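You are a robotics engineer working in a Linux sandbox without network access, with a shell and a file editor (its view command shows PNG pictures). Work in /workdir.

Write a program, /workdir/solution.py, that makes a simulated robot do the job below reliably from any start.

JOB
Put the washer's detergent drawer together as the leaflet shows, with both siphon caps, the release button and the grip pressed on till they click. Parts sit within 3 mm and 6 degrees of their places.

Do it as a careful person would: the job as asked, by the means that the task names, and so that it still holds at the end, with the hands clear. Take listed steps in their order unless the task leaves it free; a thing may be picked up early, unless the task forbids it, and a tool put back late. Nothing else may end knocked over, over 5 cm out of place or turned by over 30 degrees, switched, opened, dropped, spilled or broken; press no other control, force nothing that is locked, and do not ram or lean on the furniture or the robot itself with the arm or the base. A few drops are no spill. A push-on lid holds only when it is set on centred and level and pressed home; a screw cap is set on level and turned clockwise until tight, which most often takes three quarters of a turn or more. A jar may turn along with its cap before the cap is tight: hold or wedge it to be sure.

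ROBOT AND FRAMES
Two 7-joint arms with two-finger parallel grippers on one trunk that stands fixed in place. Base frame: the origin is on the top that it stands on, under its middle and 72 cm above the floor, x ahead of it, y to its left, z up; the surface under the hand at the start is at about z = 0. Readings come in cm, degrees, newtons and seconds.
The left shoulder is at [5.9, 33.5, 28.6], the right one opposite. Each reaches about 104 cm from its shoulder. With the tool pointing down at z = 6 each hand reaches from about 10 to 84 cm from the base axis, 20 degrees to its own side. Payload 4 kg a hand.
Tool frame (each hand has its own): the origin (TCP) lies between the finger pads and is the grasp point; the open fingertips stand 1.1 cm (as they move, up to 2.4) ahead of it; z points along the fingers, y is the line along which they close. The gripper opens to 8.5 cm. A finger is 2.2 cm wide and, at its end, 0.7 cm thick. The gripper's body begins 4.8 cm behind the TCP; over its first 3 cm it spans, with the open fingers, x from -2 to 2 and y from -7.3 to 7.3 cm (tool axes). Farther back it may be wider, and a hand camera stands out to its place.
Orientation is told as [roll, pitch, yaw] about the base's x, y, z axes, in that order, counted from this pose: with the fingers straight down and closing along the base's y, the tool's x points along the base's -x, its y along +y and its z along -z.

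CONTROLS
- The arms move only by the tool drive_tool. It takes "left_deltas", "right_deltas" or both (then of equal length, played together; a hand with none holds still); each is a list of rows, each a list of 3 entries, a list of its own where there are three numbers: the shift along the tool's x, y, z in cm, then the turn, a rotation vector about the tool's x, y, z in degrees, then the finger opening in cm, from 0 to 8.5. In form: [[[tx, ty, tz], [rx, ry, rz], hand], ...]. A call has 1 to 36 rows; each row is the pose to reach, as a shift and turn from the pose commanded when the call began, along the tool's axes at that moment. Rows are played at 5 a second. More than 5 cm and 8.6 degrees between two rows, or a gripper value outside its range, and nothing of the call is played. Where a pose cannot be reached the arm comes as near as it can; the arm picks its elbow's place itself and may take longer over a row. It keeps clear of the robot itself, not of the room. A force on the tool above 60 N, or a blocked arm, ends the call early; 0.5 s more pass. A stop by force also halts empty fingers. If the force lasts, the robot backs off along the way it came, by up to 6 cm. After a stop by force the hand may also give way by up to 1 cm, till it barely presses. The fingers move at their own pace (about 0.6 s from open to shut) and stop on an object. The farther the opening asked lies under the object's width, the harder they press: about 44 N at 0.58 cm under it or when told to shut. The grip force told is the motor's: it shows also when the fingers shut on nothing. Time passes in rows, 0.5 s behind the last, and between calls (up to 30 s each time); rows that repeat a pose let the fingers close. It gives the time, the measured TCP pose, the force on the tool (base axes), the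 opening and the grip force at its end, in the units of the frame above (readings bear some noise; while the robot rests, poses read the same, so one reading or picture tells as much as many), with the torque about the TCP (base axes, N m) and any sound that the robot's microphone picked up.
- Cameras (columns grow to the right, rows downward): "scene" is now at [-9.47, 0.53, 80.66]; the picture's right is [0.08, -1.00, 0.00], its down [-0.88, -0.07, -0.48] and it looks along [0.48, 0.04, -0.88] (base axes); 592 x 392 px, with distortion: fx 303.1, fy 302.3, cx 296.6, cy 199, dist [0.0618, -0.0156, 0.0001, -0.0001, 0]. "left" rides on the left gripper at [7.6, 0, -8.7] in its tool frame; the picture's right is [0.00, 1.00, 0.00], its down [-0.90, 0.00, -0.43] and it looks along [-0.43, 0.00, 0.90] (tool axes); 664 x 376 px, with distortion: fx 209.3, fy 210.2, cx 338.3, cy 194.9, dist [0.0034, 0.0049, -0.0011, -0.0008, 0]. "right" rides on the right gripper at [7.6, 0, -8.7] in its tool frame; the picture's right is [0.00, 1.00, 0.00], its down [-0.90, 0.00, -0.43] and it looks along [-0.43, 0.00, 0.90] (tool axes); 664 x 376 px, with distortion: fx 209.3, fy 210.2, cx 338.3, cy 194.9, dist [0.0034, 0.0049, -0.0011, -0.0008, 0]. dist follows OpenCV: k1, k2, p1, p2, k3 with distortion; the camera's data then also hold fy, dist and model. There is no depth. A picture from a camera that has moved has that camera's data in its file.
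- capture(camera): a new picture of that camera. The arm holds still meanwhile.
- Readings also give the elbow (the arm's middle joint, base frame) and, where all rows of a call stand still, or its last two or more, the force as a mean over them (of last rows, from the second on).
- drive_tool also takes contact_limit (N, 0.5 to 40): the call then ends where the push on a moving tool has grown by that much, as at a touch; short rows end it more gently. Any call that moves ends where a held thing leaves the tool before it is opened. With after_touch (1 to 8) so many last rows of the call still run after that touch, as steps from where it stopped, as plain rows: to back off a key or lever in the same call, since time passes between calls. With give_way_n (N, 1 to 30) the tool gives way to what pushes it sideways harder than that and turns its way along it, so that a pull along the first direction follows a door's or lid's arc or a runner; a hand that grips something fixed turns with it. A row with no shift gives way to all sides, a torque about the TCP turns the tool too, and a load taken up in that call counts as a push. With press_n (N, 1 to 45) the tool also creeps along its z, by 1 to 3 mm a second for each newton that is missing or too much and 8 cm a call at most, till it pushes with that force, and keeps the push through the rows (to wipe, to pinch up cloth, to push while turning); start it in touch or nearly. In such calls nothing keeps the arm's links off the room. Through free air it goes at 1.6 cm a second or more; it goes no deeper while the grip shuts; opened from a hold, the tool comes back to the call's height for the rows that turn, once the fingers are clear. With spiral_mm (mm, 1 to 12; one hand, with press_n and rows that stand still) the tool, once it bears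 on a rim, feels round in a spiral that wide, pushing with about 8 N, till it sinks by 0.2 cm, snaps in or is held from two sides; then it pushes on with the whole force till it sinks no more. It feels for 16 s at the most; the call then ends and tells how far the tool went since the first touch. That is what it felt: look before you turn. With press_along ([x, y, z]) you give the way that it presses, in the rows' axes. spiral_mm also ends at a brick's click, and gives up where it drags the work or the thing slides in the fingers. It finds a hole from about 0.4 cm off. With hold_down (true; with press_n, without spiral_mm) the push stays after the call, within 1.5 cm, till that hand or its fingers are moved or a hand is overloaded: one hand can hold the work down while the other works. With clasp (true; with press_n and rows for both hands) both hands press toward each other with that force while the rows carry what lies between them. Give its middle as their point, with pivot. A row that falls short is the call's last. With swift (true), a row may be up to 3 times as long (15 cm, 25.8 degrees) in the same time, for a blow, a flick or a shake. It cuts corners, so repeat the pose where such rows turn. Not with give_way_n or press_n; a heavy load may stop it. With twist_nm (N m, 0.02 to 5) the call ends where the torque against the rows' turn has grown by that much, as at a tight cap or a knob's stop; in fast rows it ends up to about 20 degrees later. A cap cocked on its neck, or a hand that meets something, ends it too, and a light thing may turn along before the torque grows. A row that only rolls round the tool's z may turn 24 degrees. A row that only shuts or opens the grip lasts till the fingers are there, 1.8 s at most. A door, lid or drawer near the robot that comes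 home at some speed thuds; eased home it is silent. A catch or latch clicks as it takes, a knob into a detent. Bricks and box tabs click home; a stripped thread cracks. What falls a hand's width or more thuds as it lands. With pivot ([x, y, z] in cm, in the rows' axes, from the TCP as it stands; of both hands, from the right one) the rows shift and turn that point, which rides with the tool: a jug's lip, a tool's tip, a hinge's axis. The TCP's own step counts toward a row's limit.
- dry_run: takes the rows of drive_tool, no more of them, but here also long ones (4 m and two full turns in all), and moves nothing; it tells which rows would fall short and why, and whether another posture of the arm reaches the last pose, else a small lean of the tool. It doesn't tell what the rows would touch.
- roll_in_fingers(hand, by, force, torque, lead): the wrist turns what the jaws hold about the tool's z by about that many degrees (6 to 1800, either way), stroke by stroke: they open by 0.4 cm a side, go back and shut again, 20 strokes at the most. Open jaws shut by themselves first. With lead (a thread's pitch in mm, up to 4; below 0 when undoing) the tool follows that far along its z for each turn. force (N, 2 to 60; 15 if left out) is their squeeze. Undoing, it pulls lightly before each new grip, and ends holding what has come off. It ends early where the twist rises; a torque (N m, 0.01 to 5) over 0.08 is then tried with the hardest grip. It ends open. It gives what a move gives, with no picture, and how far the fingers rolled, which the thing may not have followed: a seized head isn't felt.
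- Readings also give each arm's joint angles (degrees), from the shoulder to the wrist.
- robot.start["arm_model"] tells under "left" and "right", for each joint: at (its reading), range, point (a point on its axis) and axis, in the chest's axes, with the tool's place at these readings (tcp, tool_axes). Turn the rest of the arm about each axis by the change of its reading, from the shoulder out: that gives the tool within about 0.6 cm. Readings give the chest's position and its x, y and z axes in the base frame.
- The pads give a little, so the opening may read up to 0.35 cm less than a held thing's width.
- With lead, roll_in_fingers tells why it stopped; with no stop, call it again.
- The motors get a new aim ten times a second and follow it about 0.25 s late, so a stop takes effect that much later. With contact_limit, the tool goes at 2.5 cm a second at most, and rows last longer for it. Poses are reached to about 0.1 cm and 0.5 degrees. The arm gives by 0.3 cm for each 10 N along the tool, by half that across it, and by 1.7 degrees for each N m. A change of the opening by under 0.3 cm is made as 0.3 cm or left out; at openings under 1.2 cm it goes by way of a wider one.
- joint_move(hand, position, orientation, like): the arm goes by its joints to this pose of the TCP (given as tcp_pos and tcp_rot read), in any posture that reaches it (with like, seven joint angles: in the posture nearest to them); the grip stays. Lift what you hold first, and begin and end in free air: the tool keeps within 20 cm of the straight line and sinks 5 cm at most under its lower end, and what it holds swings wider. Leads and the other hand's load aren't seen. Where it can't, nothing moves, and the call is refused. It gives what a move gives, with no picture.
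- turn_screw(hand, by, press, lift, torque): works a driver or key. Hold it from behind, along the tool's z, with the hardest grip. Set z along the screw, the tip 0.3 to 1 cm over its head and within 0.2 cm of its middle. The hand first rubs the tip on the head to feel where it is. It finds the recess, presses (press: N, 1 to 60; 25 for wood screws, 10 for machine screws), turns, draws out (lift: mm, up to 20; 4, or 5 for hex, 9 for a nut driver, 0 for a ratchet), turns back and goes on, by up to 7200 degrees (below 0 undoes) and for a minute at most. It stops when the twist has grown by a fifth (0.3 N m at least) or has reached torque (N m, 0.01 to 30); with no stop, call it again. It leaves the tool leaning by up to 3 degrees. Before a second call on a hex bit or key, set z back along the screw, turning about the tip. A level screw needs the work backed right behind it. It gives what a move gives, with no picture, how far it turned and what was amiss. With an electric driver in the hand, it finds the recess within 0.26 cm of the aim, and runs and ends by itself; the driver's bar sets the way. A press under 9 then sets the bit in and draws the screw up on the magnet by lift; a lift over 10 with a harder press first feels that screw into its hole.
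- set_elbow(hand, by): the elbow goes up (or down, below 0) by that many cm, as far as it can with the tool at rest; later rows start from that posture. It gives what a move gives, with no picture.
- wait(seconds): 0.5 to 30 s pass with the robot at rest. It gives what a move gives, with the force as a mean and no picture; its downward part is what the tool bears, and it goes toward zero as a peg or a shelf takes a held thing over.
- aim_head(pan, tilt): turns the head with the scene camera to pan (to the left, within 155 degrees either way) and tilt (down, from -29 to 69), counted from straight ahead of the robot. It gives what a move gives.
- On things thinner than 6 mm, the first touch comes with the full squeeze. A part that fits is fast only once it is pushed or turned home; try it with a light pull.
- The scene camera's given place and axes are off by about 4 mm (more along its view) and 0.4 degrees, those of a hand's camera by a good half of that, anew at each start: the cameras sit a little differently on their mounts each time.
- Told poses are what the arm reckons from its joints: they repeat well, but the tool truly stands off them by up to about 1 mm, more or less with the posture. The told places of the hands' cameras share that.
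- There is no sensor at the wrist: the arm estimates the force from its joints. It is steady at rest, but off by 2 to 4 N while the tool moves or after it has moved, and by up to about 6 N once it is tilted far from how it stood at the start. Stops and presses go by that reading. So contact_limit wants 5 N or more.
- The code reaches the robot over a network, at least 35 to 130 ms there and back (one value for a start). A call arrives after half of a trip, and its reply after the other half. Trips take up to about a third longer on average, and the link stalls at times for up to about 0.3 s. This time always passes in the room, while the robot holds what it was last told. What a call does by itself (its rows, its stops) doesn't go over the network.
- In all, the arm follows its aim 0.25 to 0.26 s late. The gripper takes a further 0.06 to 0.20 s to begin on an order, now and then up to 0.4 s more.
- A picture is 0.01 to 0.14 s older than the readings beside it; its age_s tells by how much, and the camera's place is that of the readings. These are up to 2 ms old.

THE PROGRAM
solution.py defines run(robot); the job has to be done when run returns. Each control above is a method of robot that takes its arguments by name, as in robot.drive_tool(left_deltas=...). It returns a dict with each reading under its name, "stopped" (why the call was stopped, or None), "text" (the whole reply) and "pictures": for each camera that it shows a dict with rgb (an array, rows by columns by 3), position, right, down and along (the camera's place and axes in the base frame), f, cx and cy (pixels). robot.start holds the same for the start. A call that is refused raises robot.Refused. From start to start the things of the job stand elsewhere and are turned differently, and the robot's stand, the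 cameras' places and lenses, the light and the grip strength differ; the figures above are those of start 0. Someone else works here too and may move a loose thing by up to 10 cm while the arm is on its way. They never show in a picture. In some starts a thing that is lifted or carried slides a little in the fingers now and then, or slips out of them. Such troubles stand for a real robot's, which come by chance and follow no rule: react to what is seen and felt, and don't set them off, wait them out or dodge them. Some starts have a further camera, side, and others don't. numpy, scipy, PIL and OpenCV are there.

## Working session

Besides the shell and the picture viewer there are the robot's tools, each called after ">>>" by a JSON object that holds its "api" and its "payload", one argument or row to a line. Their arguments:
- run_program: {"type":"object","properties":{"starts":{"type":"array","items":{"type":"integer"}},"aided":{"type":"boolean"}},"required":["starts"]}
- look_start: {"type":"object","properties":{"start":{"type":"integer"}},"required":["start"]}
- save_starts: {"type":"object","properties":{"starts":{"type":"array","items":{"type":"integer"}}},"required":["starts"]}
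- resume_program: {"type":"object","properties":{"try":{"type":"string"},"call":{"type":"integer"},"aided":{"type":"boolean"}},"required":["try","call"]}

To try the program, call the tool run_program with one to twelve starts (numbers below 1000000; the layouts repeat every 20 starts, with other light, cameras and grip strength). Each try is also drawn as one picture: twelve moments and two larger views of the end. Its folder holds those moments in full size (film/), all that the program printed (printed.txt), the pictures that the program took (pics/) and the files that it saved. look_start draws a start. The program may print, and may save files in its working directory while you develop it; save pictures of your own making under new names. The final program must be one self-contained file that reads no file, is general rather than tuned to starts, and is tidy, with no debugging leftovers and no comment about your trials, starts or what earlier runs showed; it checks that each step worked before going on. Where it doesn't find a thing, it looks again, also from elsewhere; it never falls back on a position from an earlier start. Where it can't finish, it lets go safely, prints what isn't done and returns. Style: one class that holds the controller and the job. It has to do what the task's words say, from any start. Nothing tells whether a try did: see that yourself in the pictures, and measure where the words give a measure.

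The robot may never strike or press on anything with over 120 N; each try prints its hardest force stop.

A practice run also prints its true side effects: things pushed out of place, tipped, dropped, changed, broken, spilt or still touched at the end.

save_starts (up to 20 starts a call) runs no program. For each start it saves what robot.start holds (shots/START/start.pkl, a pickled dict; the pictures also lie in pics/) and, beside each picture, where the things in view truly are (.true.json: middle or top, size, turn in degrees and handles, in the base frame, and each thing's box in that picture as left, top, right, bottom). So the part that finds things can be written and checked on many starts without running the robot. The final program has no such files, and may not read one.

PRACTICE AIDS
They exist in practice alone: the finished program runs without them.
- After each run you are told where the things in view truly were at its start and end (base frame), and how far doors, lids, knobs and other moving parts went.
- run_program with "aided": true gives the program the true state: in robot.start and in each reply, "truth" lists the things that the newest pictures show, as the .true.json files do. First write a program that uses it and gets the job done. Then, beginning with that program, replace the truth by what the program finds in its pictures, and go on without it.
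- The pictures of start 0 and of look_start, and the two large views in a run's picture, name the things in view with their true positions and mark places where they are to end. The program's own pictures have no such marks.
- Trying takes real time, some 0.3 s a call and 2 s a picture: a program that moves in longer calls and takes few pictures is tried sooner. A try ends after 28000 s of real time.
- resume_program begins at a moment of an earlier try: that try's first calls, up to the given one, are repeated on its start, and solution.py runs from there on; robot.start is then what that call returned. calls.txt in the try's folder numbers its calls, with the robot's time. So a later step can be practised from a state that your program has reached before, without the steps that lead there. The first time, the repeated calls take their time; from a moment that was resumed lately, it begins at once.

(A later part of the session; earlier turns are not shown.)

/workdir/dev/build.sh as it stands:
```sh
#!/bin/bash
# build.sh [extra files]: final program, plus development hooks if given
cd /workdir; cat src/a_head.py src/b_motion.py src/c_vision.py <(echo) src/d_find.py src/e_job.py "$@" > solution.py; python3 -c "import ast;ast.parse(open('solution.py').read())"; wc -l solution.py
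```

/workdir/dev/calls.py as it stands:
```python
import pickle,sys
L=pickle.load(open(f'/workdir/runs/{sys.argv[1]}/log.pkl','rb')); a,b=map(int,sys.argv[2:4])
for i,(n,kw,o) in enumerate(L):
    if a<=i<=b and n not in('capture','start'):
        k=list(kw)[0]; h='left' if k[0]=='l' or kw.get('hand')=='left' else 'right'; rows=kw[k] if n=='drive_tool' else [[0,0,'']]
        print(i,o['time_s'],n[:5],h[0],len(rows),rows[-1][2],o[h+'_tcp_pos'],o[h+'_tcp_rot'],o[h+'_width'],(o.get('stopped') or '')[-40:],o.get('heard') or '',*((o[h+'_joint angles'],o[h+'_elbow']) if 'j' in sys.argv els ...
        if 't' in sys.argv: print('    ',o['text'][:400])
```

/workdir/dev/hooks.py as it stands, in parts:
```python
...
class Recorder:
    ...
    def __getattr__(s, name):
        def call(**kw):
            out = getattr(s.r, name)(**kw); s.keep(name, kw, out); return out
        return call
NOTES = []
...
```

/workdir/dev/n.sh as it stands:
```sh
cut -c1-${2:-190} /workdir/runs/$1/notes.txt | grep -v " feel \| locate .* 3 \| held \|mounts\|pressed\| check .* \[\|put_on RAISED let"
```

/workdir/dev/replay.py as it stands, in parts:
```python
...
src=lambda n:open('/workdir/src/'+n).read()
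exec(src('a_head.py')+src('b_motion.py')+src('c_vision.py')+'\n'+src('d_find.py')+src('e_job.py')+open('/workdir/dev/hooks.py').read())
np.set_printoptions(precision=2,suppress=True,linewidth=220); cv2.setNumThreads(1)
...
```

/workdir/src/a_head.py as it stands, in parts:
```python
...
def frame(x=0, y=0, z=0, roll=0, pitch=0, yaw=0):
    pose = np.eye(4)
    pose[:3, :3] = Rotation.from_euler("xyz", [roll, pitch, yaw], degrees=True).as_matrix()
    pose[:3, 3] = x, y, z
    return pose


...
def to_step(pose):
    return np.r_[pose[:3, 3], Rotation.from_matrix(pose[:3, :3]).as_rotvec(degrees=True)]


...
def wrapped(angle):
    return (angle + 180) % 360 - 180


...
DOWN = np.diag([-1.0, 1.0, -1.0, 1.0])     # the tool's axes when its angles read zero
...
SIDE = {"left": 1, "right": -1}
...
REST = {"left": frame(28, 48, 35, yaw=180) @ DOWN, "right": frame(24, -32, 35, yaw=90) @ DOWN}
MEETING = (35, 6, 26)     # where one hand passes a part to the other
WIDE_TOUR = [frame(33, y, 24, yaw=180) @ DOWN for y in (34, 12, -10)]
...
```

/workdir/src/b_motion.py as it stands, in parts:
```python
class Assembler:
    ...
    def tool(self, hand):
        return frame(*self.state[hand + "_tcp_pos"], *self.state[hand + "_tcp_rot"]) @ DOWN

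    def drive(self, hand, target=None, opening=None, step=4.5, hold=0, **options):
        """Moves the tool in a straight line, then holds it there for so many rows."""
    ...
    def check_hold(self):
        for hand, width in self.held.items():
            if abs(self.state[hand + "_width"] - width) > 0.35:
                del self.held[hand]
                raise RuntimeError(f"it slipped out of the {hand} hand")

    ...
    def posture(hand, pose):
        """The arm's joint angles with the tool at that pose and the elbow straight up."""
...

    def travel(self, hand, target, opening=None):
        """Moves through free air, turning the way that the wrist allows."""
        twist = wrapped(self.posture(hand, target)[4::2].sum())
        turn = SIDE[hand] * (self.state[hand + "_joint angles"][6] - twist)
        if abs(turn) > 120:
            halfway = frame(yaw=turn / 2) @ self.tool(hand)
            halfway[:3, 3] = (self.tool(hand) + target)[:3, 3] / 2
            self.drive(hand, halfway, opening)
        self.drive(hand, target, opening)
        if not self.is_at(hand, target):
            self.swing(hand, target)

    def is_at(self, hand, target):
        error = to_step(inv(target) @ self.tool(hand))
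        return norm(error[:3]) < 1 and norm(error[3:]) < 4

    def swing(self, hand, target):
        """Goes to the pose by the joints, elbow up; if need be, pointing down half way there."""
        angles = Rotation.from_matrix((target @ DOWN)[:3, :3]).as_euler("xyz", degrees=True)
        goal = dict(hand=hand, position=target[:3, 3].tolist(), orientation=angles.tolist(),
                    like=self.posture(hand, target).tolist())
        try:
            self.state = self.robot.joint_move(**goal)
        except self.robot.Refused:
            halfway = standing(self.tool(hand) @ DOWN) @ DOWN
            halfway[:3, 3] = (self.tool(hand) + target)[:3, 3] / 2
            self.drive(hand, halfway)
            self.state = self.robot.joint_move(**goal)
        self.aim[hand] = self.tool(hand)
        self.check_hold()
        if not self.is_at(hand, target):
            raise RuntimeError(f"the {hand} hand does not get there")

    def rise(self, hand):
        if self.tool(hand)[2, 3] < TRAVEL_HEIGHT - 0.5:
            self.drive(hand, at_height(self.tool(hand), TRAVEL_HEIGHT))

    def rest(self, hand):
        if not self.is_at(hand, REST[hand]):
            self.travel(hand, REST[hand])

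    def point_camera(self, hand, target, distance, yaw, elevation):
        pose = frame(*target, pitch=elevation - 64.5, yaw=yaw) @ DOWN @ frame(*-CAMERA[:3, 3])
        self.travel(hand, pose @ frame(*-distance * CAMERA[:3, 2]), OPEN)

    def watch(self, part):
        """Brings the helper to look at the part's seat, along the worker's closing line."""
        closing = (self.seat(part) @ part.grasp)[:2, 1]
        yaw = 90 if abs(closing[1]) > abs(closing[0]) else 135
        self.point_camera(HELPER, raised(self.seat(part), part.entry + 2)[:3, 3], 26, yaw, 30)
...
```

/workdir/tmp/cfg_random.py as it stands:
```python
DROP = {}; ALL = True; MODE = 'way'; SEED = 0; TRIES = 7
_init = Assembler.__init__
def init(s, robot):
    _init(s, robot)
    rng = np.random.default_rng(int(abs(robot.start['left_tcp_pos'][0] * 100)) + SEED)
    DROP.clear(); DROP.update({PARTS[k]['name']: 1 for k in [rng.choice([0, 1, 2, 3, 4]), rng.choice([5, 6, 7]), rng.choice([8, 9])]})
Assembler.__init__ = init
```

>>> {"api": "resume_program", "payload": {
  "try": "031_start106",
  "call": 196
}}

```text
start 106: the program ran to its end; ended at 426 s after 10 calls; force stops 0; side effects: dd softener cap is still touched; picture: runs/032_start106/film.png
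truly, at the start (base frame, cm): softener insert middle [40.7, 30.5, 3.7], turned -90.0 degrees; bleach insert middle [40.7, 13.0, 3.7], turned -90.0 degrees; prewash insert middle [40.7, -16.5, 4.0], turned -90.0 degrees; liquid gate middle [30.5, -14.0, 4.2], turned -90.0 degrees; outlet grid middle [30.5, -20.0, 4.2], turned -90.0 degrees; dispenser front middle [26.3, 33.0, 4.7], turned -90.0 degrees; blue siphon cap middle [41.0, 21.5, 3.3], turned -90.0 degrees; yellow siphon cap middle [41.0, 4.8, 3.3], turned -90.0 degrees; release button middle [21.5, -17.0, 2.5], turned -90.0 degrees; dispenser grip middle [36.5, 40.0, 1.8], turned -90.0 degrees; detergent drawer leaflet middle [57.4, 11.0, 13.3], turned -90.0 degrees; dispenser body middle [27.0, 14.0, 3.4], turned -90.0 degrees; blue work board middle [31.5, 10.0, 1.1], turned -90.0 degrees; blue sun tee middle [52.7, -38.1, 3.5], its own corners (two of the hem, then the upper outer ends) [[43.5, -35.9, 0.5], [61.7, -34.0, 0.6], [57.6, -37.5, 0.5], [48.8, -39.3, 0.5]], the middle of its top edge [59.1, -41.1, 1.5], 19% lying open; laundry tray middle [52.5, -37.0, 2.5], turned -180.0 degrees; folded orange tee middle [53.5, 56.6, 4.0], turned -89.0 degrees
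truly, at the end (base frame, cm): softener insert middle [30.5, 19.9, 4.1], turned -90.0 degrees; bleach insert middle [30.5, 11.8, 4.1], turned -90.0 degrees; prewash insert middle [23.6, 21.5, 4.4], turned -90.0 degrees; liquid gate middle [30.5, -14.0, 4.2], turned -90.0 degrees; outlet grid middle [30.5, -20.0, 4.2], turned -90.0 degrees; dispenser front middle [26.3, 33.0, 4.7], turned -90.0 degrees; blue siphon cap middle [37.9, 6.0, 26.0], turned -72.0 degrees; yellow siphon cap middle [41.0, 4.8, 3.3], turned -90.0 degrees; release button middle [21.5, -17.0, 2.5], turned -90.0 degrees; dispenser grip middle [36.5, 40.0, 1.8], turned -90.0 degrees; detergent drawer leaflet middle [57.4, 11.0, 13.3], turned -90.0 degrees; blue work board middle [31.5, 10.0, 1.1], turned -90.0 degrees; dispenser body middle [27.0, 14.0, 3.4], turned -90.0 degrees; folded orange tee middle [53.5, 56.6, 4.0], turned -89.0 degrees; folded yellow tee middle [54.5, 57.0, 1.9], turned -91.0 degrees; teal work board middle [54.0, 57.0, 0.5], turned -90.0 degrees
[42.2, 22.5, -1.6, 101.4, 0.9, 56.1, 45.3]
direct 0 refused it found no way there; nothing moved [ 30.  13.  -0. 118. -59.  42. -76.]
direct 0.3 refused it found no way there; nothing moved [ 29.  14.  -0. 117. -59.  43. -76.]
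direct -0.3 refused it found no way there; nothing moved [ 30.  13.  -0. 119. -60.  41. -77.]
direct 1 refused it found no way there; nothing moved [ 28.  15.  -0. 116. -58.  45. -76.]
direct -1 refused it found no way there; nothing moved [ 31.  11.  -0. 120. -61.  39. -77.]
direct 3 ok [26.5, 18.3, 0.7, 110.2, -55.0, 50.0, -75.8] 410.2
home ok [41.7, 22.5, -2.5, 101.4, 1.6, 56.1, 44.4] 417.6
travel [42.7, 18.9, 22.1, 110.9, -61.3, 56.4, -70.8] [16.59, -24.01, 68.28]
again ok [25.4, 18.5, -0.3, 110.2, -55.3, 50.1, -75.6] 425.5
```

```bash
cd /workdir && python3 - <<'E'
def sub(f,a,b):
    s=open(f).read(); assert s.count(a)==1,(f,a,s.count(a)); open(f,'w').write(s.replace(a,b))
s=open('src/b_motion.py').read()
a=s.index('    def travel(self'); b=s.index('    def rise(self')
s=s[:a]+'''    def is_at(self, hand, target):
        error = to_step(inv(target) @ self.tool(hand))
        return norm(error[:3]) < 1 and norm(error[3:]) < 4

    def glide(self, hand, target, opening=None):
        """Moves straight through free air, turning the way that the wrist allows."""
        twist = wrapped(self.posture(hand, target)[4::2].sum())
        turn = SIDE[hand] * (self.state[hand + "_joint angles"][6] - twist)
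        if abs(turn) > 120:
            halfway = frame(yaw=turn / 2) @ self.tool(hand)
            halfway[:3, 3] = (self.tool(hand) + target)[:3, 3] / 2
            self.drive(hand, halfway, opening)
        self.drive(hand, target, opening)

    def swing(self, hand, target):
        """Goes to the pose by the joints, with the elbow up; where they find no way, straight."""
        angles = Rotation.from_matrix((target @ DOWN)[:3, :3]).as_euler("xyz", degrees=True)
        for _ in range(2):
            try:
                self.state = self.robot.joint_move(
                    hand=hand, position=target[:3, 3].tolist(), orientation=angles.tolist(),
                    like=self.posture(hand, target).tolist())
                break
            except self.robot.Refused:
                self.glide(hand, target)
        self.aim[hand] = self.tool(hand)
        self.check_hold()
        if not self.is_at(hand, target):
            raise RuntimeError(f"the {hand} hand does not get there")

    def travel(self, hand, target, opening=None):
        """Goes to the pose straight; where the arm can't, by the joints."""
        self.glide(hand, target, opening)
        if not self.is_at(hand, target):
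            self.swing(hand, target)

'''+s[b:]
open('src/b_motion.py','w').write(s)
sub('src/a_head.py','MEETING = (35, 6, 26)','MEETING = (39, 6, 26)')
sub('dev/hooks.py','''            out = getattr(s.r, name)(**kw); s.keep''','''            try: out = getattr(s.r, name)(**kw)
            except s.Refused as e:
                NOTES.append('      #%d REFUSED %s %s' % (len(s.log) - 1, name, {k: v if isinstance(v, str) else np.round(v).tolist() for k, v in kw.items() if 'deltas' not in k})); raise
            s.keep''')
E
rm -f runs/0[01]*/log.pkl; dev/build.sh dev/hooks.py dev/drops.py tmp/cfg_random.py
```

```text
1311 solution.py
```

>>> {"api": "run_program", "payload": {
  "starts": [106]
}}

```text
start 106: the program ran to its end; ended at 1472 s after 751 calls; force stops 0; side effects: none; picture: runs/033_start106/film.png
truly, at the start (base frame, cm): softener insert middle [40.7, 30.5, 3.7], turned -90.0 degrees; bleach insert middle [40.7, 13.0, 3.7], turned -90.0 degrees; prewash insert middle [40.7, -16.5, 4.0], turned -90.0 degrees; liquid gate middle [30.5, -14.0, 4.2], turned -90.0 degrees; outlet grid middle [30.5, -20.0, 4.2], turned -90.0 degrees; dispenser front middle [26.3, 33.0, 4.7], turned -90.0 degrees; blue siphon cap middle [41.0, 21.5, 3.3], turned -90.0 degrees; yellow siphon cap middle [41.0, 4.8, 3.3], turned -90.0 degrees; release button middle [21.5, -17.0, 2.5], turned -90.0 degrees; dispenser grip middle [36.5, 40.0, 1.8], turned -90.0 degrees; detergent drawer leaflet middle [57.4, 11.0, 13.3], turned -90.0 degrees; dispenser body middle [27.0, 14.0, 3.4], turned -90.0 degrees; blue work board middle [31.5, 10.0, 1.1], turned -90.0 degrees; blue sun tee middle [52.7, -38.1, 3.5], its own corners (two of the hem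, then the upper outer ends) [[43.5, -35.9, 0.5], [61.7, -34.0, 0.6], [57.6, -37.5, 0.5], [48.8, -39.3, 0.5]], the middle of its top edge [59.1, -41.1, 1.5], 19% lying open; laundry tray middle [52.5, -37.0, 2.5], turned -180.0 degrees; folded orange tee middle [53.5, 56.6, 4.0], turned -89.0 degrees
truly, at the end (base frame, cm): softener insert middle [30.5, 19.9, 4.1], turned -90.0 degrees; bleach insert middle [30.5, 11.8, 4.1], turned -90.0 degrees; prewash insert middle [23.6, 21.5, 4.4], turned -90.0 degrees; liquid gate middle [23.6, 12.9, 4.6], turned -90.0 degrees; outlet grid middle [23.5, 6.0, 4.6], turned -90.0 degrees; dispenser front middle [27.0, 25.7, 4.9], turned -90.0 degrees; blue siphon cap middle [30.8, 21.8, 2.9], turned -82.0 degrees; yellow siphon cap middle [30.5, 11.8, 5.7], turned -90.0 degrees; release button middle [30.4, 5.4, 5.5], turned -91.0 degrees; dispenser grip middle [27.0, 26.3, 8.5], turned -90.0 degrees; dispenser body middle [27.0, 13.9, 3.4], turned -90.0 degrees; blue work board middle [31.5, 10.0, 1.1], turned -90.0 degrees; detergent drawer leaflet middle [57.4, 11.0, 13.3], turned -90.0 degrees; folded orange tee middle [53.5, 56.6, 4.0], turned -89.0 degrees; blue sun tee middle [52.7, -38.1, 3.5], its own corners (two of the hem, then the upper outer ends) [[43.5, -35.9, 0.5], [61.7, -34.0, 0.6], [57.6, -37.5, 0.5], [48.8, -39.3, 0.5]], the middle of its top edge [59.1, -41.1, 1.5], 19% lying open; folded yellow tee middle [54.5, 57.0, 1.9], turned -91.0 degrees
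Trouble with the blue siphon cap: let fall.
Trouble with the blue siphon cap: the fingers met something on their way.
Trouble with the blue siphon cap: the fingers met something on their way.
Trouble with the blue siphon cap: the fingers met something on their way.
Trouble with the blue siphon cap: the fingers met something on their way.
Trouble with the blue siphon cap: the fingers met something on their way.
Trouble with the blue siphon cap: the fingers met something on their way.
Trouble with the blue siphon cap: the fingers met something on their way.
blue siphon cap FAILED
Trouble with the liquid gate: let fall.
Trouble with the liquid gate: the fingers met something on their way.
Trouble with the front: let fall.
Trouble with the front: it had to be laid on a free place first.
The drawer is put together.
cpu 377 pecks {'grip': 1}
```

```bash
cd /workdir && for f in $(grep -l "slipped" runs/*/printed.txt); do d=$(dirname $f); if ! grep -q "let fall" $f; then echo "$d: $(grep slipped $f | head -2 | cut -c1-80 | tr '\n' '|') $(grep -m1 ' search ' $d/notes.txt 2>/dev/null| cut -c1-110)"; fi; done; bash dev/n.sh 033_start106 170 | grep -v "== done\|locate\|put_on RAISED" | sed -n '1,4p;22,40p'
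```

```text
235.3 #143 search blue siphon cap 0.71 76.87 middle [30.64 21.74  2.86] up [-1.    0.05  0.08] x [0.06 0.99 0.15] spot [37. -5.]
235.3 #143 handover cost 9.25 width 2.12 hold [ 2.12 -0.84  0.57] [-0.93  0.37 -0.08] [ 0.37  0.93 -0.  ] pinch [ 0.  0. -1.] [-0. -1.  0.]
287.5 #149 recover RAISED the fingers met something on their way
334.9 #181 search blue siphon cap 0.7 75.6 middle [30.63 21.74  2.83] up [-0.99  0.05  0.09] x [-0.09  0.05 -0.99] spot [37. -5.]
908.1 #453 search liquid gate 0.31 50.57 middle [23.49  9.75  2.99] up [-0.91  0.19 -0.37] x [-0.07 -0.95 -0.31] spot [36.5 -5.5]
908.1 #453 handover cost 2.88 width 6.4 hold [ 0.   -0.73  2.68] [-0.    0.92  0.39] [-1.  0.  0.] pinch [ 0.  0. -1.] [-0. -1.  0.]
948.0 #459 recover RAISED the fingers met something on their way
986.6 #491 search liquid gate 0.71 124.17 middle [23.55  9.14  2.82] up [-0.91  0.09 -0.42] x [-0.09 -1.   -0.01] spot [36.5 -5.5]
986.6 #491 handover cost 1.53 width 6.41 hold [ 0.01 -0.87  1.75] [-0.01  0.91  0.42] [-1. -0.  0.] pinch [ 0.  0. -1.] [-0. -1.  0.]
1063.1 #512 recovered liquid gate
1215.3 #628 search front 0.16 149.22 middle [25.82 38.28  3.4 ] up [-0.04  1.   -0.08] x [0.99 0.05 0.12] spot [36.5 -5.5]
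1215.3 #628 handover cost 22.61 width 5.68 hold [-6.19 -1.93  2.7 ] [0.22 0.98 0.08] [ 0.  0. -1.] pinch [-0.26  0.   -0.97] [-0. -1. -0.]
1278.4 #641 recover RAISED it had to be laid on a free place first
1316.6 #672 search front 0.67 766.62 middle [29.58 -5.27  2.09] up [-0.06  1.   -0.01] x [ 1.    0.06 -0.  ] spot [ 39. -15.]
1316.6 #672 handover cost 1.93 width 6.41 hold [ 6.84 -0.61  3.29] [0.   1.   0.01] [-0.  0. -1.] pinch [-0.26  0.   -0.97] [-0. -1. -0.]
1397.8 #693 recovered front
```

```bash
cd /workdir && for f in runs/*/printed.txt; do d=$(dirname $f); if ! grep -q "let fall" $f; then l=$(grep -i "slip\|lost\|left the\|dropped\|out of the" $f | head -2 | cut -c1-90 | tr '\n' '|'); [ -n "$l" ] && echo "$d: $l"; fi; done; ls runs | wc -l
```

```text
runs/010_start30:   !! 326.8 left stopped in row 4 (left hand): the held thing left the tool; the commanded |
95
```

```bash
cd /workdir && ls runs | tr '\n' ' '; echo; for f in runs/*/printed.txt; do d=$(dirname $f); if ! grep -q "let fall" $f; then l=$(grep -i "trouble\|fail" $f | head -2 | cut -c1-90 | tr '\n' '|'); [ -n "$l" ] && echo "$d: $l"; fi; done
```

```text
002_start0 003_start7 004_start7 005_start0 005_start1 005_start2 005_start3 005_start4 005_start5 006_start20 006_start21 006_start22 006_start23 006_start24 006_start25 007_start25 008_start26 009_start26 010_start27 010_start28 010_start29 010_start30 010_start31 010_start32 010_start33 010_start34 010_start35 010_start36 010_start37 010_start38 011_start39 012_start40 012_start41 012_start42 012_start43 012_start44 012_start45 012_start46 012_start47 012_start48 012_start49 012_start50 012_start51 013_start52 013_start53 013_start54 013_start55 013_start60 013_start68 014_start56 015_start57 015_start58 015_start59 015_start61 015_start62 015_start63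 015_start64 015_start65 015_start66 015_start67 015_start80 015_start88 016_start57 017_start21 018_start21 019_start22 020_start22 021_start22 022_start22 023_start22 024_start23 025_start24 026_start24 026_start25 026_start26 026_start27 027_start100 027_start101 027_start102 027_start103 027_start104 027_start105 028_start101 029_start101 029_start103 029_start104 029_start106 029_start107 029_start108 030_start106 031_start103 031_start104 031_start106 032_start106 033_start106 
runs/012_start40: Trouble: the prewash insert is not in the fingers.|Trouble: the prewash insert is not in the fingers.|
runs/012_start41: Trouble: the outlet grid can't be measured.|Trouble: the body is out of sight.|
runs/012_start43: Trouble: the prewash insert is not in the fingers.|Trouble: the fingers met something over the outlet grid.|
runs/012_start45: Trouble: the fingers met something over the outlet grid.|Trouble: the fingers met something over the outlet grid.|
runs/012_start46: Trouble: the fingers met something over the outlet grid.|Trouble: the fingers met something over the outlet grid.|
runs/012_start47: Trouble: the prewash insert is not in the fingers.|Trouble: the fingers met something over the prewash insert.|
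runs/012_start48: Trouble: the prewash insert is not in the fingers.|Trouble: the prewash insert is not in the fingers.|
runs/012_start49: Trouble: the fingers met something over the outlet grid.|Trouble: the fingers met something over the outlet grid.|
runs/012_start50: Trouble: the outlet grid is not in the fingers.|Trouble: the outlet grid is not in the fingers.|
runs/013_start52: Trouble: the blue siphon cap can't be measured.|Trouble: the blue siphon cap can't be measured.|
runs/013_start53: Trouble: the blue siphon cap can't be measured.|Trouble: the blue siphon cap can't be measured.|
runs/013_start54: Trouble: the blue siphon cap can't be measured.|Trouble: the blue siphon cap can't be measured.|
runs/013_start55: Trouble: the blue siphon cap can't be measured.|Trouble: the blue siphon cap can't be measured.|
runs/013_start60: Trouble: the blue siphon cap can't be measured.|Trouble: the blue siphon cap can't be measured.|
runs/013_start68: Trouble: the blue siphon cap can't be measured.|Trouble: the yellow siphon cap can't be measured.|
runs/015_start57: Trouble: the liquid gate is not in the fingers.|Trouble: the release button did not click.|
runs/015_start63: Trouble: the liquid gate is not in the fingers.|Trouble: the liquid gate can't be measured.|
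runs/015_start64: Trouble: the release button did not click.|Trouble: the release button did not click.|
runs/015_start65: Trouble: the front is not in the fingers.|
```

>>> {"api": "run_program", "payload": {
  "starts": [103,104,109,110,111,112]
}}

```text
start 103: the program ran to its end; ended at 1120 s after 617 calls; force stops 0; side effects: none; picture: runs/034_start103/film.png
truly, at the start (base frame, cm): softener insert middle [40.7, 30.5, 3.7], turned -90.0 degrees; bleach insert middle [40.7, 13.0, 3.7], turned -90.0 degrees; prewash insert middle [40.7, -16.5, 4.0], turned -90.0 degrees; liquid gate middle [30.5, -14.0, 4.2], turned -90.0 degrees; outlet grid middle [30.5, -20.0, 4.2], turned -90.0 degrees; dispenser front middle [26.3, 33.0, 4.7], turned -90.0 degrees; blue siphon cap middle [41.0, 21.5, 3.3], turned -90.0 degrees; yellow siphon cap middle [41.0, 4.8, 3.3], turned -90.0 degrees; release button middle [21.5, -17.0, 2.5], turned -90.0 degrees; dispenser grip middle [36.5, 40.0, 1.8], turned -90.0 degrees; detergent drawer leaflet middle [57.6, 17.1, 13.3], turned -91.0 degrees; dispenser body middle [27.0, 14.0, 3.4], turned -90.0 degrees; blue work board middle [31.5, 10.0, 1.1], turned -90.0 degrees; blue sun tee middle [52.6, -38.2, 3.5], its own corners (two of the hem, then the upper outer ends) [[43.5, -35.9, 0.5], [61.7, -34.0, 0.6], [57.6, -37.5, 0.5], [48.8, -39.4, 0.5]], the middle of its top edge [59.1, -41.2, 1.5], 19% lying open
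truly, at the end (base frame, cm): softener insert middle [30.5, 19.9, 4.1], turned -90.0 degrees; bleach insert middle [30.5, 11.9, 4.1], turned -90.0 degrees; prewash insert middle [23.7, 21.5, 4.4], turned -90.0 degrees; liquid gate middle [23.7, 12.9, 4.6], turned -90.0 degrees; outlet grid middle [23.6, 5.9, 4.6], turned -90.0 degrees; dispenser front middle [27.1, 25.7, 4.9], turned -90.0 degrees; blue siphon cap middle [30.5, 19.9, 5.7], turned -90.0 degrees; yellow siphon cap middle [30.5, 11.9, 5.7], turned -64.0 degrees; release button middle [30.5, 5.4, 5.5], turned -91.0 degrees; dispenser grip middle [27.1, 26.3, 8.5], turned -90.0 degrees; dispenser body middle [27.1, 13.9, 3.4], turned -90.0 degrees; blue work board middle [31.5, 10.0, 1.1], turned -90.0 degrees; detergent drawer leaflet middle [57.6, 17.1, 13.3], turned -91.0 degrees; folded orange tee middle [53.5, 56.5, 4.0], turned -89.0 degrees; blue sun tee middle [52.6, -38.2, 3.5], its own corners (two of the hem, then the upper outer ends) [[43.5, -35.9, 0.5], [61.7, -34.0, 0.6], [57.6, -37.5, 0.5], [48.8, -39.4, 0.5]], the middle of its top edge [59.1, -41.2, 1.5], 19% lying open; folded yellow tee middle [54.5, 56.9, 1.9], turned -91.0 degrees
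Trouble with the yellow siphon cap: let fall.
Trouble with the liquid gate: let fall.
Trouble with the liquid gate: it had to be laid on a free place first.
Trouble with the liquid gate: it slipped out of the right hand.
Trouble with the liquid gate: it had to be laid on a free place first.
Trouble with the front: let fall.
Trouble with the front: it slipped out of the left hand.
The drawer is put together.
cpu 278 pecks {}

start 104: the program ran to its end; ended at 860 s after 500 calls; force stops 0; side effects: none; picture: runs/034_start104/film.png
truly, at the start (base frame, cm): softener insert middle [40.7, 30.5, 3.7], turned -90.0 degrees; bleach insert middle [40.7, 13.0, 3.7], turned -90.0 degrees; prewash insert middle [40.7, -16.5, 4.0], turned -90.0 degrees; liquid gate middle [30.5, -14.0, 4.2], turned -90.0 degrees; outlet grid middle [30.5, -20.0, 4.2], turned -90.0 degrees; dispenser front middle [26.3, 33.0, 4.7], turned -90.0 degrees; blue siphon cap middle [41.0, 21.5, 3.3], turned -90.0 degrees; yellow siphon cap middle [41.0, 4.8, 3.3], turned -90.0 degrees; release button middle [21.5, -17.0, 2.5], turned -90.0 degrees; dispenser grip middle [36.5, 40.0, 1.8], turned -90.0 degrees; detergent drawer leaflet middle [57.5, 5.3, 13.3], turned -90.0 degrees; blue sun tee middle [52.6, -38.2, 3.5], its own corners (two of the hem, then the upper outer ends) [[43.5, -35.9, 0.5], [61.7, -34.0, 0.6], [57.6, -37.5, 0.5], [48.8, -39.4, 0.5]], the middle of its top edge [59.1, -41.2, 1.5], 19% lying open; laundry tray middle [52.5, -37.0, 2.5], turned 180.0 degrees; dispenser body middle [27.0, 14.0, 3.4], turned -90.0 degrees; blue work board middle [31.5, 10.0, 1.1], turned -90.0 degrees; folded orange tee middle [53.5, 56.5, 4.0], turned -89.0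 degrees
truly, at the end (base frame, cm): softener insert middle [30.5, 19.8, 4.1], turned -90.0 degrees; bleach insert middle [30.5, 11.8, 4.1], turned -90.0 degrees; prewash insert middle [23.7, 21.5, 4.4], turned -90.0 degrees; liquid gate middle [23.7, 12.9, 4.6], turned -90.0 degrees; outlet grid middle [23.7, 5.9, 4.6], turned 90.0 degrees; dispenser front middle [27.1, 25.7, 4.9], turned -90.0 degrees; blue siphon cap middle [30.5, 19.8, 5.7], turned -99.0 degrees; yellow siphon cap middle [30.5, 11.8, 5.7], turned -88.0 degrees; release button middle [30.5, 5.4, 5.5], turned -92.0 degrees; dispenser grip middle [27.1, 26.2, 8.6], turned -89.0 degrees; dispenser body middle [27.1, 13.9, 3.4], turned -90.0 degrees; blue work board middle [31.5, 10.0, 1.1], turned -90.0 degrees; detergent drawer leaflet middle [57.5, 5.3, 13.3], turned -90.0 degrees; folded orange tee middle [53.5, 56.5, 4.0], turned -89.0 degrees; blue sun tee middle [52.6, -38.2, 3.5], its own corners (two of the hem, then the upper outer ends) [[43.5, -35.9, 0.5], [61.7, -34.0, 0.6], [57.6, -37.5, 0.5], [48.8, -39.4, 0.5]], the middle of its top edge [59.1, -41.2, 1.5], 19% lying open; folded yellow tee middle [54.5, 56.9, 1.9], turned -91.0 degrees
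Trouble with the bleach insert: let fall.
Trouble with the outlet grid: let fall.
Trouble with the grip: let fall.
Trouble with the grip: it had to be laid on a free place first.
The drawer is put together.
cpu 174 pecks {'fron': 1}

start 109: the program ran to its end; ended at 1017 s after 589 calls; force stops 0; side effects: none; picture: runs/034_start109/film.png
truly, at the start (base frame, cm): softener insert middle [40.7, 30.5, 3.7], turned -90.0 degrees; bleach insert middle [40.7, 13.0, 3.7], turned -90.0 degrees; prewash insert middle [40.7, -16.5, 4.0], turned -90.0 degrees; liquid gate middle [30.5, -14.0, 4.2], turned -90.0 degrees; outlet grid middle [30.5, -20.0, 4.2], turned -90.0 degrees; dispenser front middle [26.3, 33.0, 4.7], turned -90.0 degrees; blue siphon cap middle [41.0, 21.5, 3.3], turned -90.0 degrees; yellow siphon cap middle [41.0, 4.8, 3.3], turned -90.0 degrees; release button middle [21.5, -17.0, 2.5], turned -90.0 degrees; dispenser grip middle [36.5, 40.0, 1.8], turned -90.0 degrees; detergent drawer leaflet middle [56.8, 7.2, 13.3], turned -90.0 degrees; dispenser body middle [27.0, 14.0, 3.4], turned -90.0 degrees; blue work board middle [31.5, 10.0, 1.1], turned -90.0 degrees; blue sun tee middle [52.6, -38.2, 3.5], its own corners (two of the hem, then the upper outer ends) [[43.5, -35.9, 0.5], [61.7, -34.0, 0.6], [57.6, -37.5, 0.5], [48.8, -39.4, 0.5]], the middle of its top edge [59.1, -41.2, 1.5], 19% lying open; laundry tray middle [52.5, -37.0, 2.5], turned 180.0 degrees; folded orange tee middle [53.5, 56.5, 4.0], turned -89.0 degrees
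truly, at the end (base frame, cm): softener insert middle [30.6, 20.0, 4.1], turned -90.0 degrees; bleach insert middle [30.6, 11.9, 4.1], turned -90.0 degrees; prewash insert middle [23.7, 21.5, 4.4], turned -90.0 degrees; liquid gate middle [23.7, 13.0, 4.6], turned -90.0 degrees; outlet grid middle [23.6, 6.0, 4.6], turned -90.0 degrees; dispenser front middle [27.1, 25.7, 4.9], turned -90.0 degrees; blue siphon cap middle [30.6, 20.0, 5.7], turned 103.0 degrees; yellow siphon cap middle [30.6, 11.9, 5.7], turned -91.0 degrees; release button middle [30.5, 5.5, 5.5], turned -78.0 degrees; dispenser grip middle [27.1, 26.3, 8.6], turned 90.0 degrees; dispenser body middle [27.1, 14.0, 3.4], turned -90.0 degrees; blue work board middle [31.5, 10.0, 1.1], turned -90.0 degrees; detergent drawer leaflet middle [60.4, 7.1, 13.3], turned -90.0 degrees; folded orange tee middle [53.5, 56.5, 4.0], turned -89.0 degrees; blue sun tee middle [52.6, -38.2, 3.5], its own corners (two of the hem, then the upper outer ends) [[43.5, -35.9, 0.5], [61.7, -34.0, 0.6], [57.6, -37.5, 0.5], [48.8, -39.4, 0.5]], the middle of its top edge [59.1, -41.2, 1.5], 19% lying open; folded yellow tee middle [54.5, 56.9, 1.9], turned -91.0 degrees
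Trouble with the blue siphon cap: let fall.
Trouble with the release button: let fall.
Trouble with the grip: let fall.
Trouble with the grip: the fingers met something on their way.
Trouble with the grip: it had to be laid on a free place first.
Trouble with the grip: it had to be laid on a free place first.
The drawer is put together.
cpu 222 pecks {'rele': 1, 'fron': 1}

start 110: the program ran to its end; ended at 1246 s after 682 calls; force stops 0; side effects: none; picture: runs/034_start110/film.png
truly, at the start (base frame, cm): softener insert middle [40.7, 30.5, 3.7], turned -90.0 degrees; bleach insert middle [40.7, 13.0, 3.7], turned -90.0 degrees; prewash insert middle [40.7, -16.5, 4.0], turned -90.0 degrees; liquid gate middle [30.5, -14.0, 4.2], turned -90.0 degrees; outlet grid middle [30.5, -20.0, 4.2], turned -90.0 degrees; dispenser front middle [26.3, 33.0, 4.7], turned -90.0 degrees; blue siphon cap middle [41.0, 21.5, 3.3], turned -90.0 degrees; yellow siphon cap middle [41.0, 4.8, 3.3], turned -90.0 degrees; release button middle [21.5, -17.0, 2.5], turned -90.0 degrees; dispenser grip middle [36.5, 40.0, 1.8], turned -90.0 degrees; detergent drawer leaflet middle [57.8, 9.0, 13.3], turned -90.0 degrees; dispenser body middle [27.0, 14.0, 3.4], turned -90.0 degrees; blue sun tee middle [52.7, -38.1, 3.5], its own corners (two of the hem, then the upper outer ends) [[43.5, -35.9, 0.5], [61.7, -34.0, 0.6], [57.6, -37.5, 0.5], [48.8, -39.3, 0.5]], the middle of its top edge [59.1, -41.1, 1.5], 19% lying open; blue work board middle [31.5, 10.0, 1.1], turned -90.0 degrees; laundry tray middle [52.5, -37.0, 2.5], turned -180.0 degrees; folded orange tee middle [53.5, 56.6, 4.0], turned -89.0 degrees
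truly, at the end (base frame, cm): softener insert middle [30.3, 20.1, 4.1], turned -90.0 degrees; bleach insert middle [30.3, 12.1, 4.1], turned -90.0 degrees; prewash insert middle [23.5, 21.7, 4.4], turned -90.0 degrees; liquid gate middle [23.4, 13.1, 4.6], turned -90.0 degrees; outlet grid middle [23.5, 6.1, 4.6], turned -90.0 degrees; dispenser front middle [26.8, 26.0, 4.9], turned -90.0 degrees; blue siphon cap middle [30.3, 20.1, 5.7], turned -89.0 degrees; yellow siphon cap middle [30.3, 12.1, 5.7], turned -89.0 degrees; release button middle [32.0, 4.4, 3.2], turned -118.0 degrees; dispenser grip middle [26.8, 26.6, 8.5], turned -89.0 degrees; dispenser body middle [26.9, 14.2, 3.4], turned -90.0 degrees; blue work board middle [31.5, 10.0, 1.1], turned -90.0 degrees; detergent drawer leaflet middle [57.8, 9.0, 13.3], turned -90.0 degrees; folded orange tee middle [53.5, 56.6, 4.0], turned -89.0 degrees; blue sun tee middle [52.7, -38.1, 3.5], its own corners (two of the hem, then the upper outer ends) [[43.5, -35.9, 0.5], [61.7, -34.0, 0.6], [57.6, -37.5, 0.5], [48.8, -39.3, 0.5]], the middle of its top edge [59.1, -41.1, 1.5], 19% lying open; folded yellow tee middle [54.5, 57.0, 1.9], turned -91.0 degrees
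Trouble with the bleach insert: let fall.
Trouble with the liquid gate: let fall.
Trouble with the release button: it slipped out of the left hand.
Trouble with the release button: the fingers met something on their way.
Trouble with the release button: the fingers met something on their way.
Trouble with the release button: the fingers missed it.
Trouble with the release button: the fingers met something on their way.
Trouble with the release button: the fingers met something on their way.
Trouble with the release button: the fingers met something on their way.
release button FAILED
Trouble with the grip: let fall.
The drawer is put together.
cpu 329 pecks {'yell': 3, 'liqu': 1}

start 111: the program ran to its end; ended at 1145 s after 618 calls; force stops 0; side effects: none; picture: runs/034_start111/film.png
truly, at the start (base frame, cm): softener insert middle [40.7, 30.5, 3.7], turned -90.0 degrees; bleach insert middle [40.7, 13.0, 3.7], turned -90.0 degrees; prewash insert middle [40.7, -16.5, 4.0], turned -90.0 degrees; liquid gate middle [30.5, -14.0, 4.2], turned -90.0 degrees; outlet grid middle [30.5, -20.0, 4.2], turned -90.0 degrees; dispenser front middle [26.3, 33.0, 4.7], turned -90.0 degrees; blue siphon cap middle [41.0, 21.5, 3.3], turned -90.0 degrees; yellow siphon cap middle [41.0, 4.8, 3.3], turned -90.0 degrees; release button middle [21.5, -17.0, 2.5], turned -90.0 degrees; dispenser grip middle [36.5, 40.0, 1.8], turned -90.0 degrees; detergent drawer leaflet middle [57.6, 7.9, 13.3], turned -92.0 degrees; dispenser body middle [27.0, 14.0, 3.4], turned -90.0 degrees; blue work board middle [31.5, 10.0, 1.1], turned -90.0 degrees; blue sun tee middle [52.6, -38.2, 3.5], its own corners (two of the hem, then the upper outer ends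) [[43.5, -35.9, 0.5], [61.7, -34.0, 0.6], [57.6, -37.5, 0.5], [48.8, -39.4, 0.5]], the middle of its top edge [59.1, -41.2, 1.5], 19% lying open; laundry tray middle [52.5, -37.0, 2.5], turned 180.0 degrees
truly, at the end (base frame, cm): softener insert middle [30.5, 19.8, 4.1], turned -90.0 degrees; bleach insert middle [30.6, 11.8, 4.1], turned -90.0 degrees; prewash insert middle [23.7, 21.5, 4.4], turned -90.0 degrees; liquid gate middle [23.7, 12.9, 4.6], turned -90.0 degrees; outlet grid middle [23.7, 6.0, 4.6], turned -91.0 degrees; dispenser front middle [27.2, 25.7, 4.9], turned -90.0 degrees; blue siphon cap middle [30.5, 19.8, 5.7], turned -69.0 degrees; yellow siphon cap middle [30.6, 11.8, 5.7], turned -89.0 degrees; release button middle [30.5, 5.4, 5.5], turned -92.0 degrees; dispenser grip middle [27.2, 26.2, 8.6], turned -90.0 degrees; dispenser body middle [27.1, 14.0, 3.4], turned -90.0 degrees; blue work board middle [31.5, 10.0, 1.1], turned -90.0 degrees; detergent drawer leaflet middle [58.6, 7.7, 13.3], turned -94.0 degrees; folded orange tee middle [53.5, 56.5, 4.0], turned -89.0 degrees; blue sun tee middle [52.6, -38.2, 3.5], its own corners (two of the hem, then the upper outer ends) [[43.5, -35.9, 0.5], [61.7, -34.0, 0.6], [57.6, -37.5, 0.5], [48.8, -39.4, 0.5]], the middle of its top edge [59.1, -41.2, 1.5], 19% lying open; folded yellow tee middle [54.5, 56.9, 1.9], turned -91.0 degrees
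Trouble with the blue siphon cap: let fall.
Trouble with the liquid gate: let fall.
Trouble with the liquid gate: the fingers met something on their way.
Trouble with the liquid gate: the fingers met something on their way.
Trouble with the liquid gate: it had to be laid on a free place first.
Trouble with the front: let fall.
Trouble with the front: it had to be laid on a free place first.
The drawer is put together.
cpu 280 pecks {}

start 112: the program ran to its end; ended at 848 s after 501 calls; force stops 0; side effects: none; picture: runs/034_start112/film.png
truly, at the start (base frame, cm): softener insert middle [40.7, 30.5, 3.7], turned -90.0 degrees; bleach insert middle [40.7, 13.0, 3.7], turned -90.0 degrees; prewash insert middle [40.7, -16.5, 4.0], turned -90.0 degrees; liquid gate middle [30.5, -14.0, 4.2], turned -90.0 degrees; outlet grid middle [30.5, -20.0, 4.2], turned -90.0 degrees; dispenser front middle [26.3, 33.0, 4.7], turned -90.0 degrees; blue siphon cap middle [41.0, 21.5, 3.3], turned -90.0 degrees; yellow siphon cap middle [41.0, 4.8, 3.3], turned -90.0 degrees; release button middle [21.5, -17.0, 2.5], turned -90.0 degrees; dispenser grip middle [36.5, 40.0, 1.8], turned -90.0 degrees; detergent drawer leaflet middle [58.0, 9.0, 13.3], turned -92.0 degrees; dispenser body middle [27.0, 14.0, 3.4], turned -90.0 degrees; blue work board middle [31.5, 10.0, 1.1], turned -90.0 degrees; blue sun tee middle [52.6, -38.2, 3.5], its own corners (two of the hem, then the upper outer ends) [[43.5, -35.9, 0.5], [61.7, -34.0, 0.6], [57.6, -37.5, 0.5], [48.8, -39.4, 0.5]], the middle of its top edge [59.1, -41.2, 1.5], 19% lying open; folded orange tee middle [53.5, 56.5, 4.0], turned -89.0 degrees; laundry tray middle [52.5, -37.0, 2.5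], turned 180.0 degrees
truly, at the end (base frame, cm): softener insert middle [30.5, 19.8, 4.1], turned -90.0 degrees; bleach insert middle [30.6, 11.9, 4.1], turned -90.0 degrees; prewash insert middle [23.7, 21.5, 4.4], turned -90.0 degrees; liquid gate middle [23.7, 12.9, 4.6], turned -90.0 degrees; outlet grid middle [23.7, 5.9, 4.6], turned -90.0 degrees; dispenser front middle [27.1, 25.7, 4.9], turned -90.0 degrees; blue siphon cap middle [30.5, 19.8, 5.7], turned -75.0 degrees; yellow siphon cap middle [30.6, 11.9, 5.7], turned -89.0 degrees; release button middle [30.5, 5.4, 5.5], turned -92.0 degrees; dispenser grip middle [27.1, 26.3, 8.5], turned -89.0 degrees; dispenser body middle [27.1, 13.9, 3.4], turned -90.0 degrees; blue work board middle [31.5, 10.0, 1.1], turned -90.0 degrees; detergent drawer leaflet middle [58.0, 9.0, 13.3], turned -92.0 degrees; folded orange tee middle [53.5, 56.5, 4.0], turned -89.0 degrees; blue sun tee middle [52.6, -38.2, 3.5], its own corners (two of the hem, then the upper outer ends) [[43.5, -35.9, 0.5], [61.7, -34.0, 0.6], [57.6, -37.5, 0.5], [48.8, -39.4, 0.5]], the middle of its top edge [59.1, -41.2, 1.5], 19% lying open; folded yellow tee middle [54.5, 56.9, 1.9], turned -91.0 degrees
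Trouble with the blue siphon cap: let fall.
Trouble with the outlet grid: let fall.
Trouble with the outlet grid: it had to be laid on a free place first.
Trouble with the grip: let fall.
The drawer is put together.
cpu 164 pecks {'grip': 3}
```

```bash
cd /workdir && grep -n "release" runs/034_start110/notes.txt | head -5 | cut -c1-200; grep -n "RAISED" runs/034_start110/notes.txt | sed -n 3,5p;  bash dev/n.sh 034_start109 170 | grep -v "== done\|locate\|put_on RAISED"; grep -h REFUSED runs/03[34]*/notes.txt | cut -c1-200
```

```text
11: 44.9 #18 locate release button 3 0.73 [ 21.59 -16.98   0.9   -0.01   0.    -0.34]
100:574.4 #340 locate release button 1 0.64 [ 21.53 -17.03   0.9   -0.01  -0.01   0.42]
103:623.5 #379 search release button 0.75 42.96 middle [32.28  4.26  3.21] up [ 0.14 -0.12  0.98] x [-0.62 -0.79 -0.01] spot [36.5 -5.5]
108:707.4 #416 search release button 0.72 34.09 middle [32.13  4.23  3.21] up [ 0.16 -0.12  0.98] x [ 0.94  0.32 -0.11] spot [37.  -5.5]
113:791.4 #453 search release button 0.75 38.08 middle [32.12  4.28  3.21] up [ 0.15 -0.15  0.98] x [0.51 0.86 0.05] spot [36.5 -5.5]
102:584.5 #347 put_on RAISED it slipped out of the left hand
106:667.8 #384 recover RAISED the fingers met something on their way
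107:667.8 #384 put_on RAISED the fingers met something on their way
224.9 #143 search blue siphon cap 0.78 216.13 middle [37.6  17.77  2.31] up [-0.91 -0.39  0.13] x [0.05 0.2  0.98] spot [37.  -5.5]
224.9 #143 handover cost 1.22 width 2.12 hold [ 1.27 -0.21  0.89] [-0.98  0.16 -0.13] [-0.16 -0.99  0.  ] pinch [ 0.  0. -1.] [-0. -1.  0.]
306.1 #164 recovered blue siphon cap
485.2 #308 search release button 0.69 120.46 middle [26.62 -4.63  2.58] up [-0.03  0.    1.  ] x [ 0.69 -0.72  0.02] spot [37.  -5.5]
643.9 #421 search grip 0.54 250.64 middle [50.89 -0.3   4.89] up [-0.08 -1.    0.05] x [-0.5  -0.   -0.86] spot [37.  -5.5]
643.9 #421 handover cost 1.93 width 1.58 hold [-6.66 -0.58  0.93] [ 0.87  0.5  -0.05] [-0.  0.  1.] pinch [-0.26  0.   -0.97] [-0. -1. -0.]
687.2 #427 recover RAISED the fingers met something on their way
721.3 #459 search grip 0.46 95.57 middle [30.58 28.73  2.21] up [ 0.15 -0.98  0.12] x [0.99 0.15 0.02] spot [37.  -5.5]
721.3 #459 handover cost 12.16 width 1.5 hold [-4.54 -2.51  0.86] [-0.33  0.94  0.  ] [ 0. -0.  1.] pinch [-0.26  0.   -0.97] [-0. -1. -0.]
779.9 #472 recover RAISED it had to be laid on a free place first
815.5 #503 search grip 0.57 251.56 middle [31.33 -6.67  2.16] up [ 0.14 -0.99 -0.02] x [ 0.99  0.14 -0.  ] spot [24.  -3.5]
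815.5 #503 handover cost 1.98 width 1.54 hold [-5.02 -1.3   0.83] [-0.    1.    0.02] [0. 0. 1.] pinch [-0.26  0.   -0.97] [-0. -1. -0.]
875.8 #516 recover RAISED it had to be laid on a free place first
913.6 #547 search grip 0.67 273.53 middle [23.6  -3.57  2.15] up [ 0.14 -0.99  0.  ] x [-0.99 -0.14  0.01] spot [36.5 -5.5]
913.6 #547 handover cost 2.38 width 1.51 hold [-5.23 -2.23  0.86] [-0.01  1.   -0.  ] [0. 0. 1.] pinch [-0.26  0.   -0.97] [-0. -1. -0.]
990.2 #568 recovered grip
```

```bash
cd /workdir && python3 dev/calls.py 034_start110 343 348 | cut -c1-170; bash dev/n.sh 034_start111 170 | grep -v "== done\|locate\|put_on RAISED" | sed -n '4,30p'; grep "slipped\|search front\|handover" runs/034_start103/notes.txt | tail -7 | cut -c1-170
```

```text
343 578.3 drive l 4 4.3 [21.51, -17.04, 4.82] [0.1, -0.2, -179.6] 4.32  
344 580.1 drive l 4 0.0 [21.5, -17.04, 4.86] [0.1, -0.2, -179.6] 2.79  
345 581.4 drive l 3 0.0 [21.57, -16.98, 6.93] [0.1, -0.2, -179.6] 2.79  
346 582.6 drive l 3 0.0 [21.54, -17.01, 12.93] [-0.1, 0.2, -179.6] 2.79  
347 584.5 drive l 6 0.0 [30.47, 5.43, 12.99] [0.1, 0.2, -179.6] 0.0 e commanded pose is now the measured one 
348 586.0 drive l 3 0.7 [30.46, 5.42, 12.97] [0.0, 0.2, -179.6] 0.81  
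417.1 #250 search liquid gate 0.71 145.5 middle [23.68 10.06  2.8 ] up [-0.11  0.98 -0.16] x [-0.93 -0.16 -0.34] spot [37.  -5.5]
417.1 #250 handover cost 4.42 width 6.4 hold [ 0.   -1.51  2.96] [0.   0.99 0.17] [ 1.  0. -0.] pinch [ 0.  0. -1.] [-0. -1.  0.]
465.7 #256 recover RAISED the fingers met something on their way
504.8 #288 search liquid gate 0.45 89.7 middle [23.68 10.06  2.76] up [-0.11  0.98 -0.16] x [-0.93 -0.16 -0.33] spot [37.  -5.5]
504.8 #288 handover cost 4.32 width 6.4 hold [ 0.   -1.37  2.96] [-0.    0.99  0.17] [1. 0. 0.] pinch [ 0.  0. -1.] [-0. -1.  0.]
550.1 #294 recover RAISED the fingers met something on their way
588.7 #326 search liquid gate 0.7 152.15 middle [23.7  10.04  2.81] up [-0.11  0.98 -0.17] x [0.93 0.16 0.34] spot [37.  -5.5]
588.7 #326 handover cost 4.47 width 6.4 hold [ 0.   -1.04  3.33] [-0.    0.98  0.18] [ 1. -0. -0.] pinch [ 0.  0. -1.] [-0. -1.  0.]
649.3 #339 recover RAISED it had to be laid on a free place first
684.1 #370 search liquid gate 0.78 369.16 middle [37.27 -5.73  1.16] up [-0.14  0.99  0.02] x [-0.99 -0.14  0.  ] spot [29.5 -3. ]
684.1 #370 handover cost 1.15 width 6.4 hold [-0.   -1.27  3.53] [ 0.    1.   -0.02] [ 1.  0. -0.] pinch [ 0.  0. -1.] [-0. -1.  0.]
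771.2 #391 recovered liquid gate
907.8 #506 search front 0.64 679.04 middle [27.68 32.49  3.43] up [-0.07  1.   -0.  ] x [1.   0.07 0.  ] spot [37.  -5.5]
907.8 #506 handover cost 8.56 width 6.4 hold [-7.75 -0.88  3.3 ] [-0.  1.  0.] [-0.  0. -1.] pinch [-0.26  0.   -0.97] [-0. -1. -0.]
971.0 #519 recover RAISED it had to be laid on a free place first
1008.2 #550 search front 0.3 429.97 middle [33.01 -5.16  2.22] up [-0.07  1.   -0.  ] x [1.   0.07 0.  ] spot [ 39. -16.]
1008.2 #550 handover cost 1.96 width 6.41 hold [ 6.98 -0.65  3.3 ] [-0.  1.  0.] [ 0.  0. -1.] pinch [-0.26  0.   -0.97] [-0. -1. -0.]
1085.7 #571 recovered front
567.7 #307 recover RAISED it slipped out of the right hand
567.7 #307 put_on RAISED it slipped out of the right hand
609.4 #338 handover cost 1.18 width 6.4 hold [ 0.   -1.26  2.73] [-0.    1.   -0.02] [1. 0. 0.] pinch [ 0.  0. -1.] [-0. -1.  0.]
708.4 #382 handover cost 1.12 width 6.4 hold [-0.01 -1.25  2.7 ] [ 0.01  1.   -0.02] [1. 0. 0.] pinch [ 0.  0. -1.] [-0. -1.  0.]
936.3 #519 search front 0.34 296.87 middle [26.5  29.47  4.74] up [-0. -0.  1.] x [ 1.   -0.01  0.  ] spot [36.5 -5.5]
980.2 #529 put_on RAISED it slipped out of the left hand
1017.4 #560 search front 0.25 230.52 middle [26.26 29.73  4.77] up [-0. -0.  1.] x [1. 0. 0.] spot [36.5 -5.5]
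```

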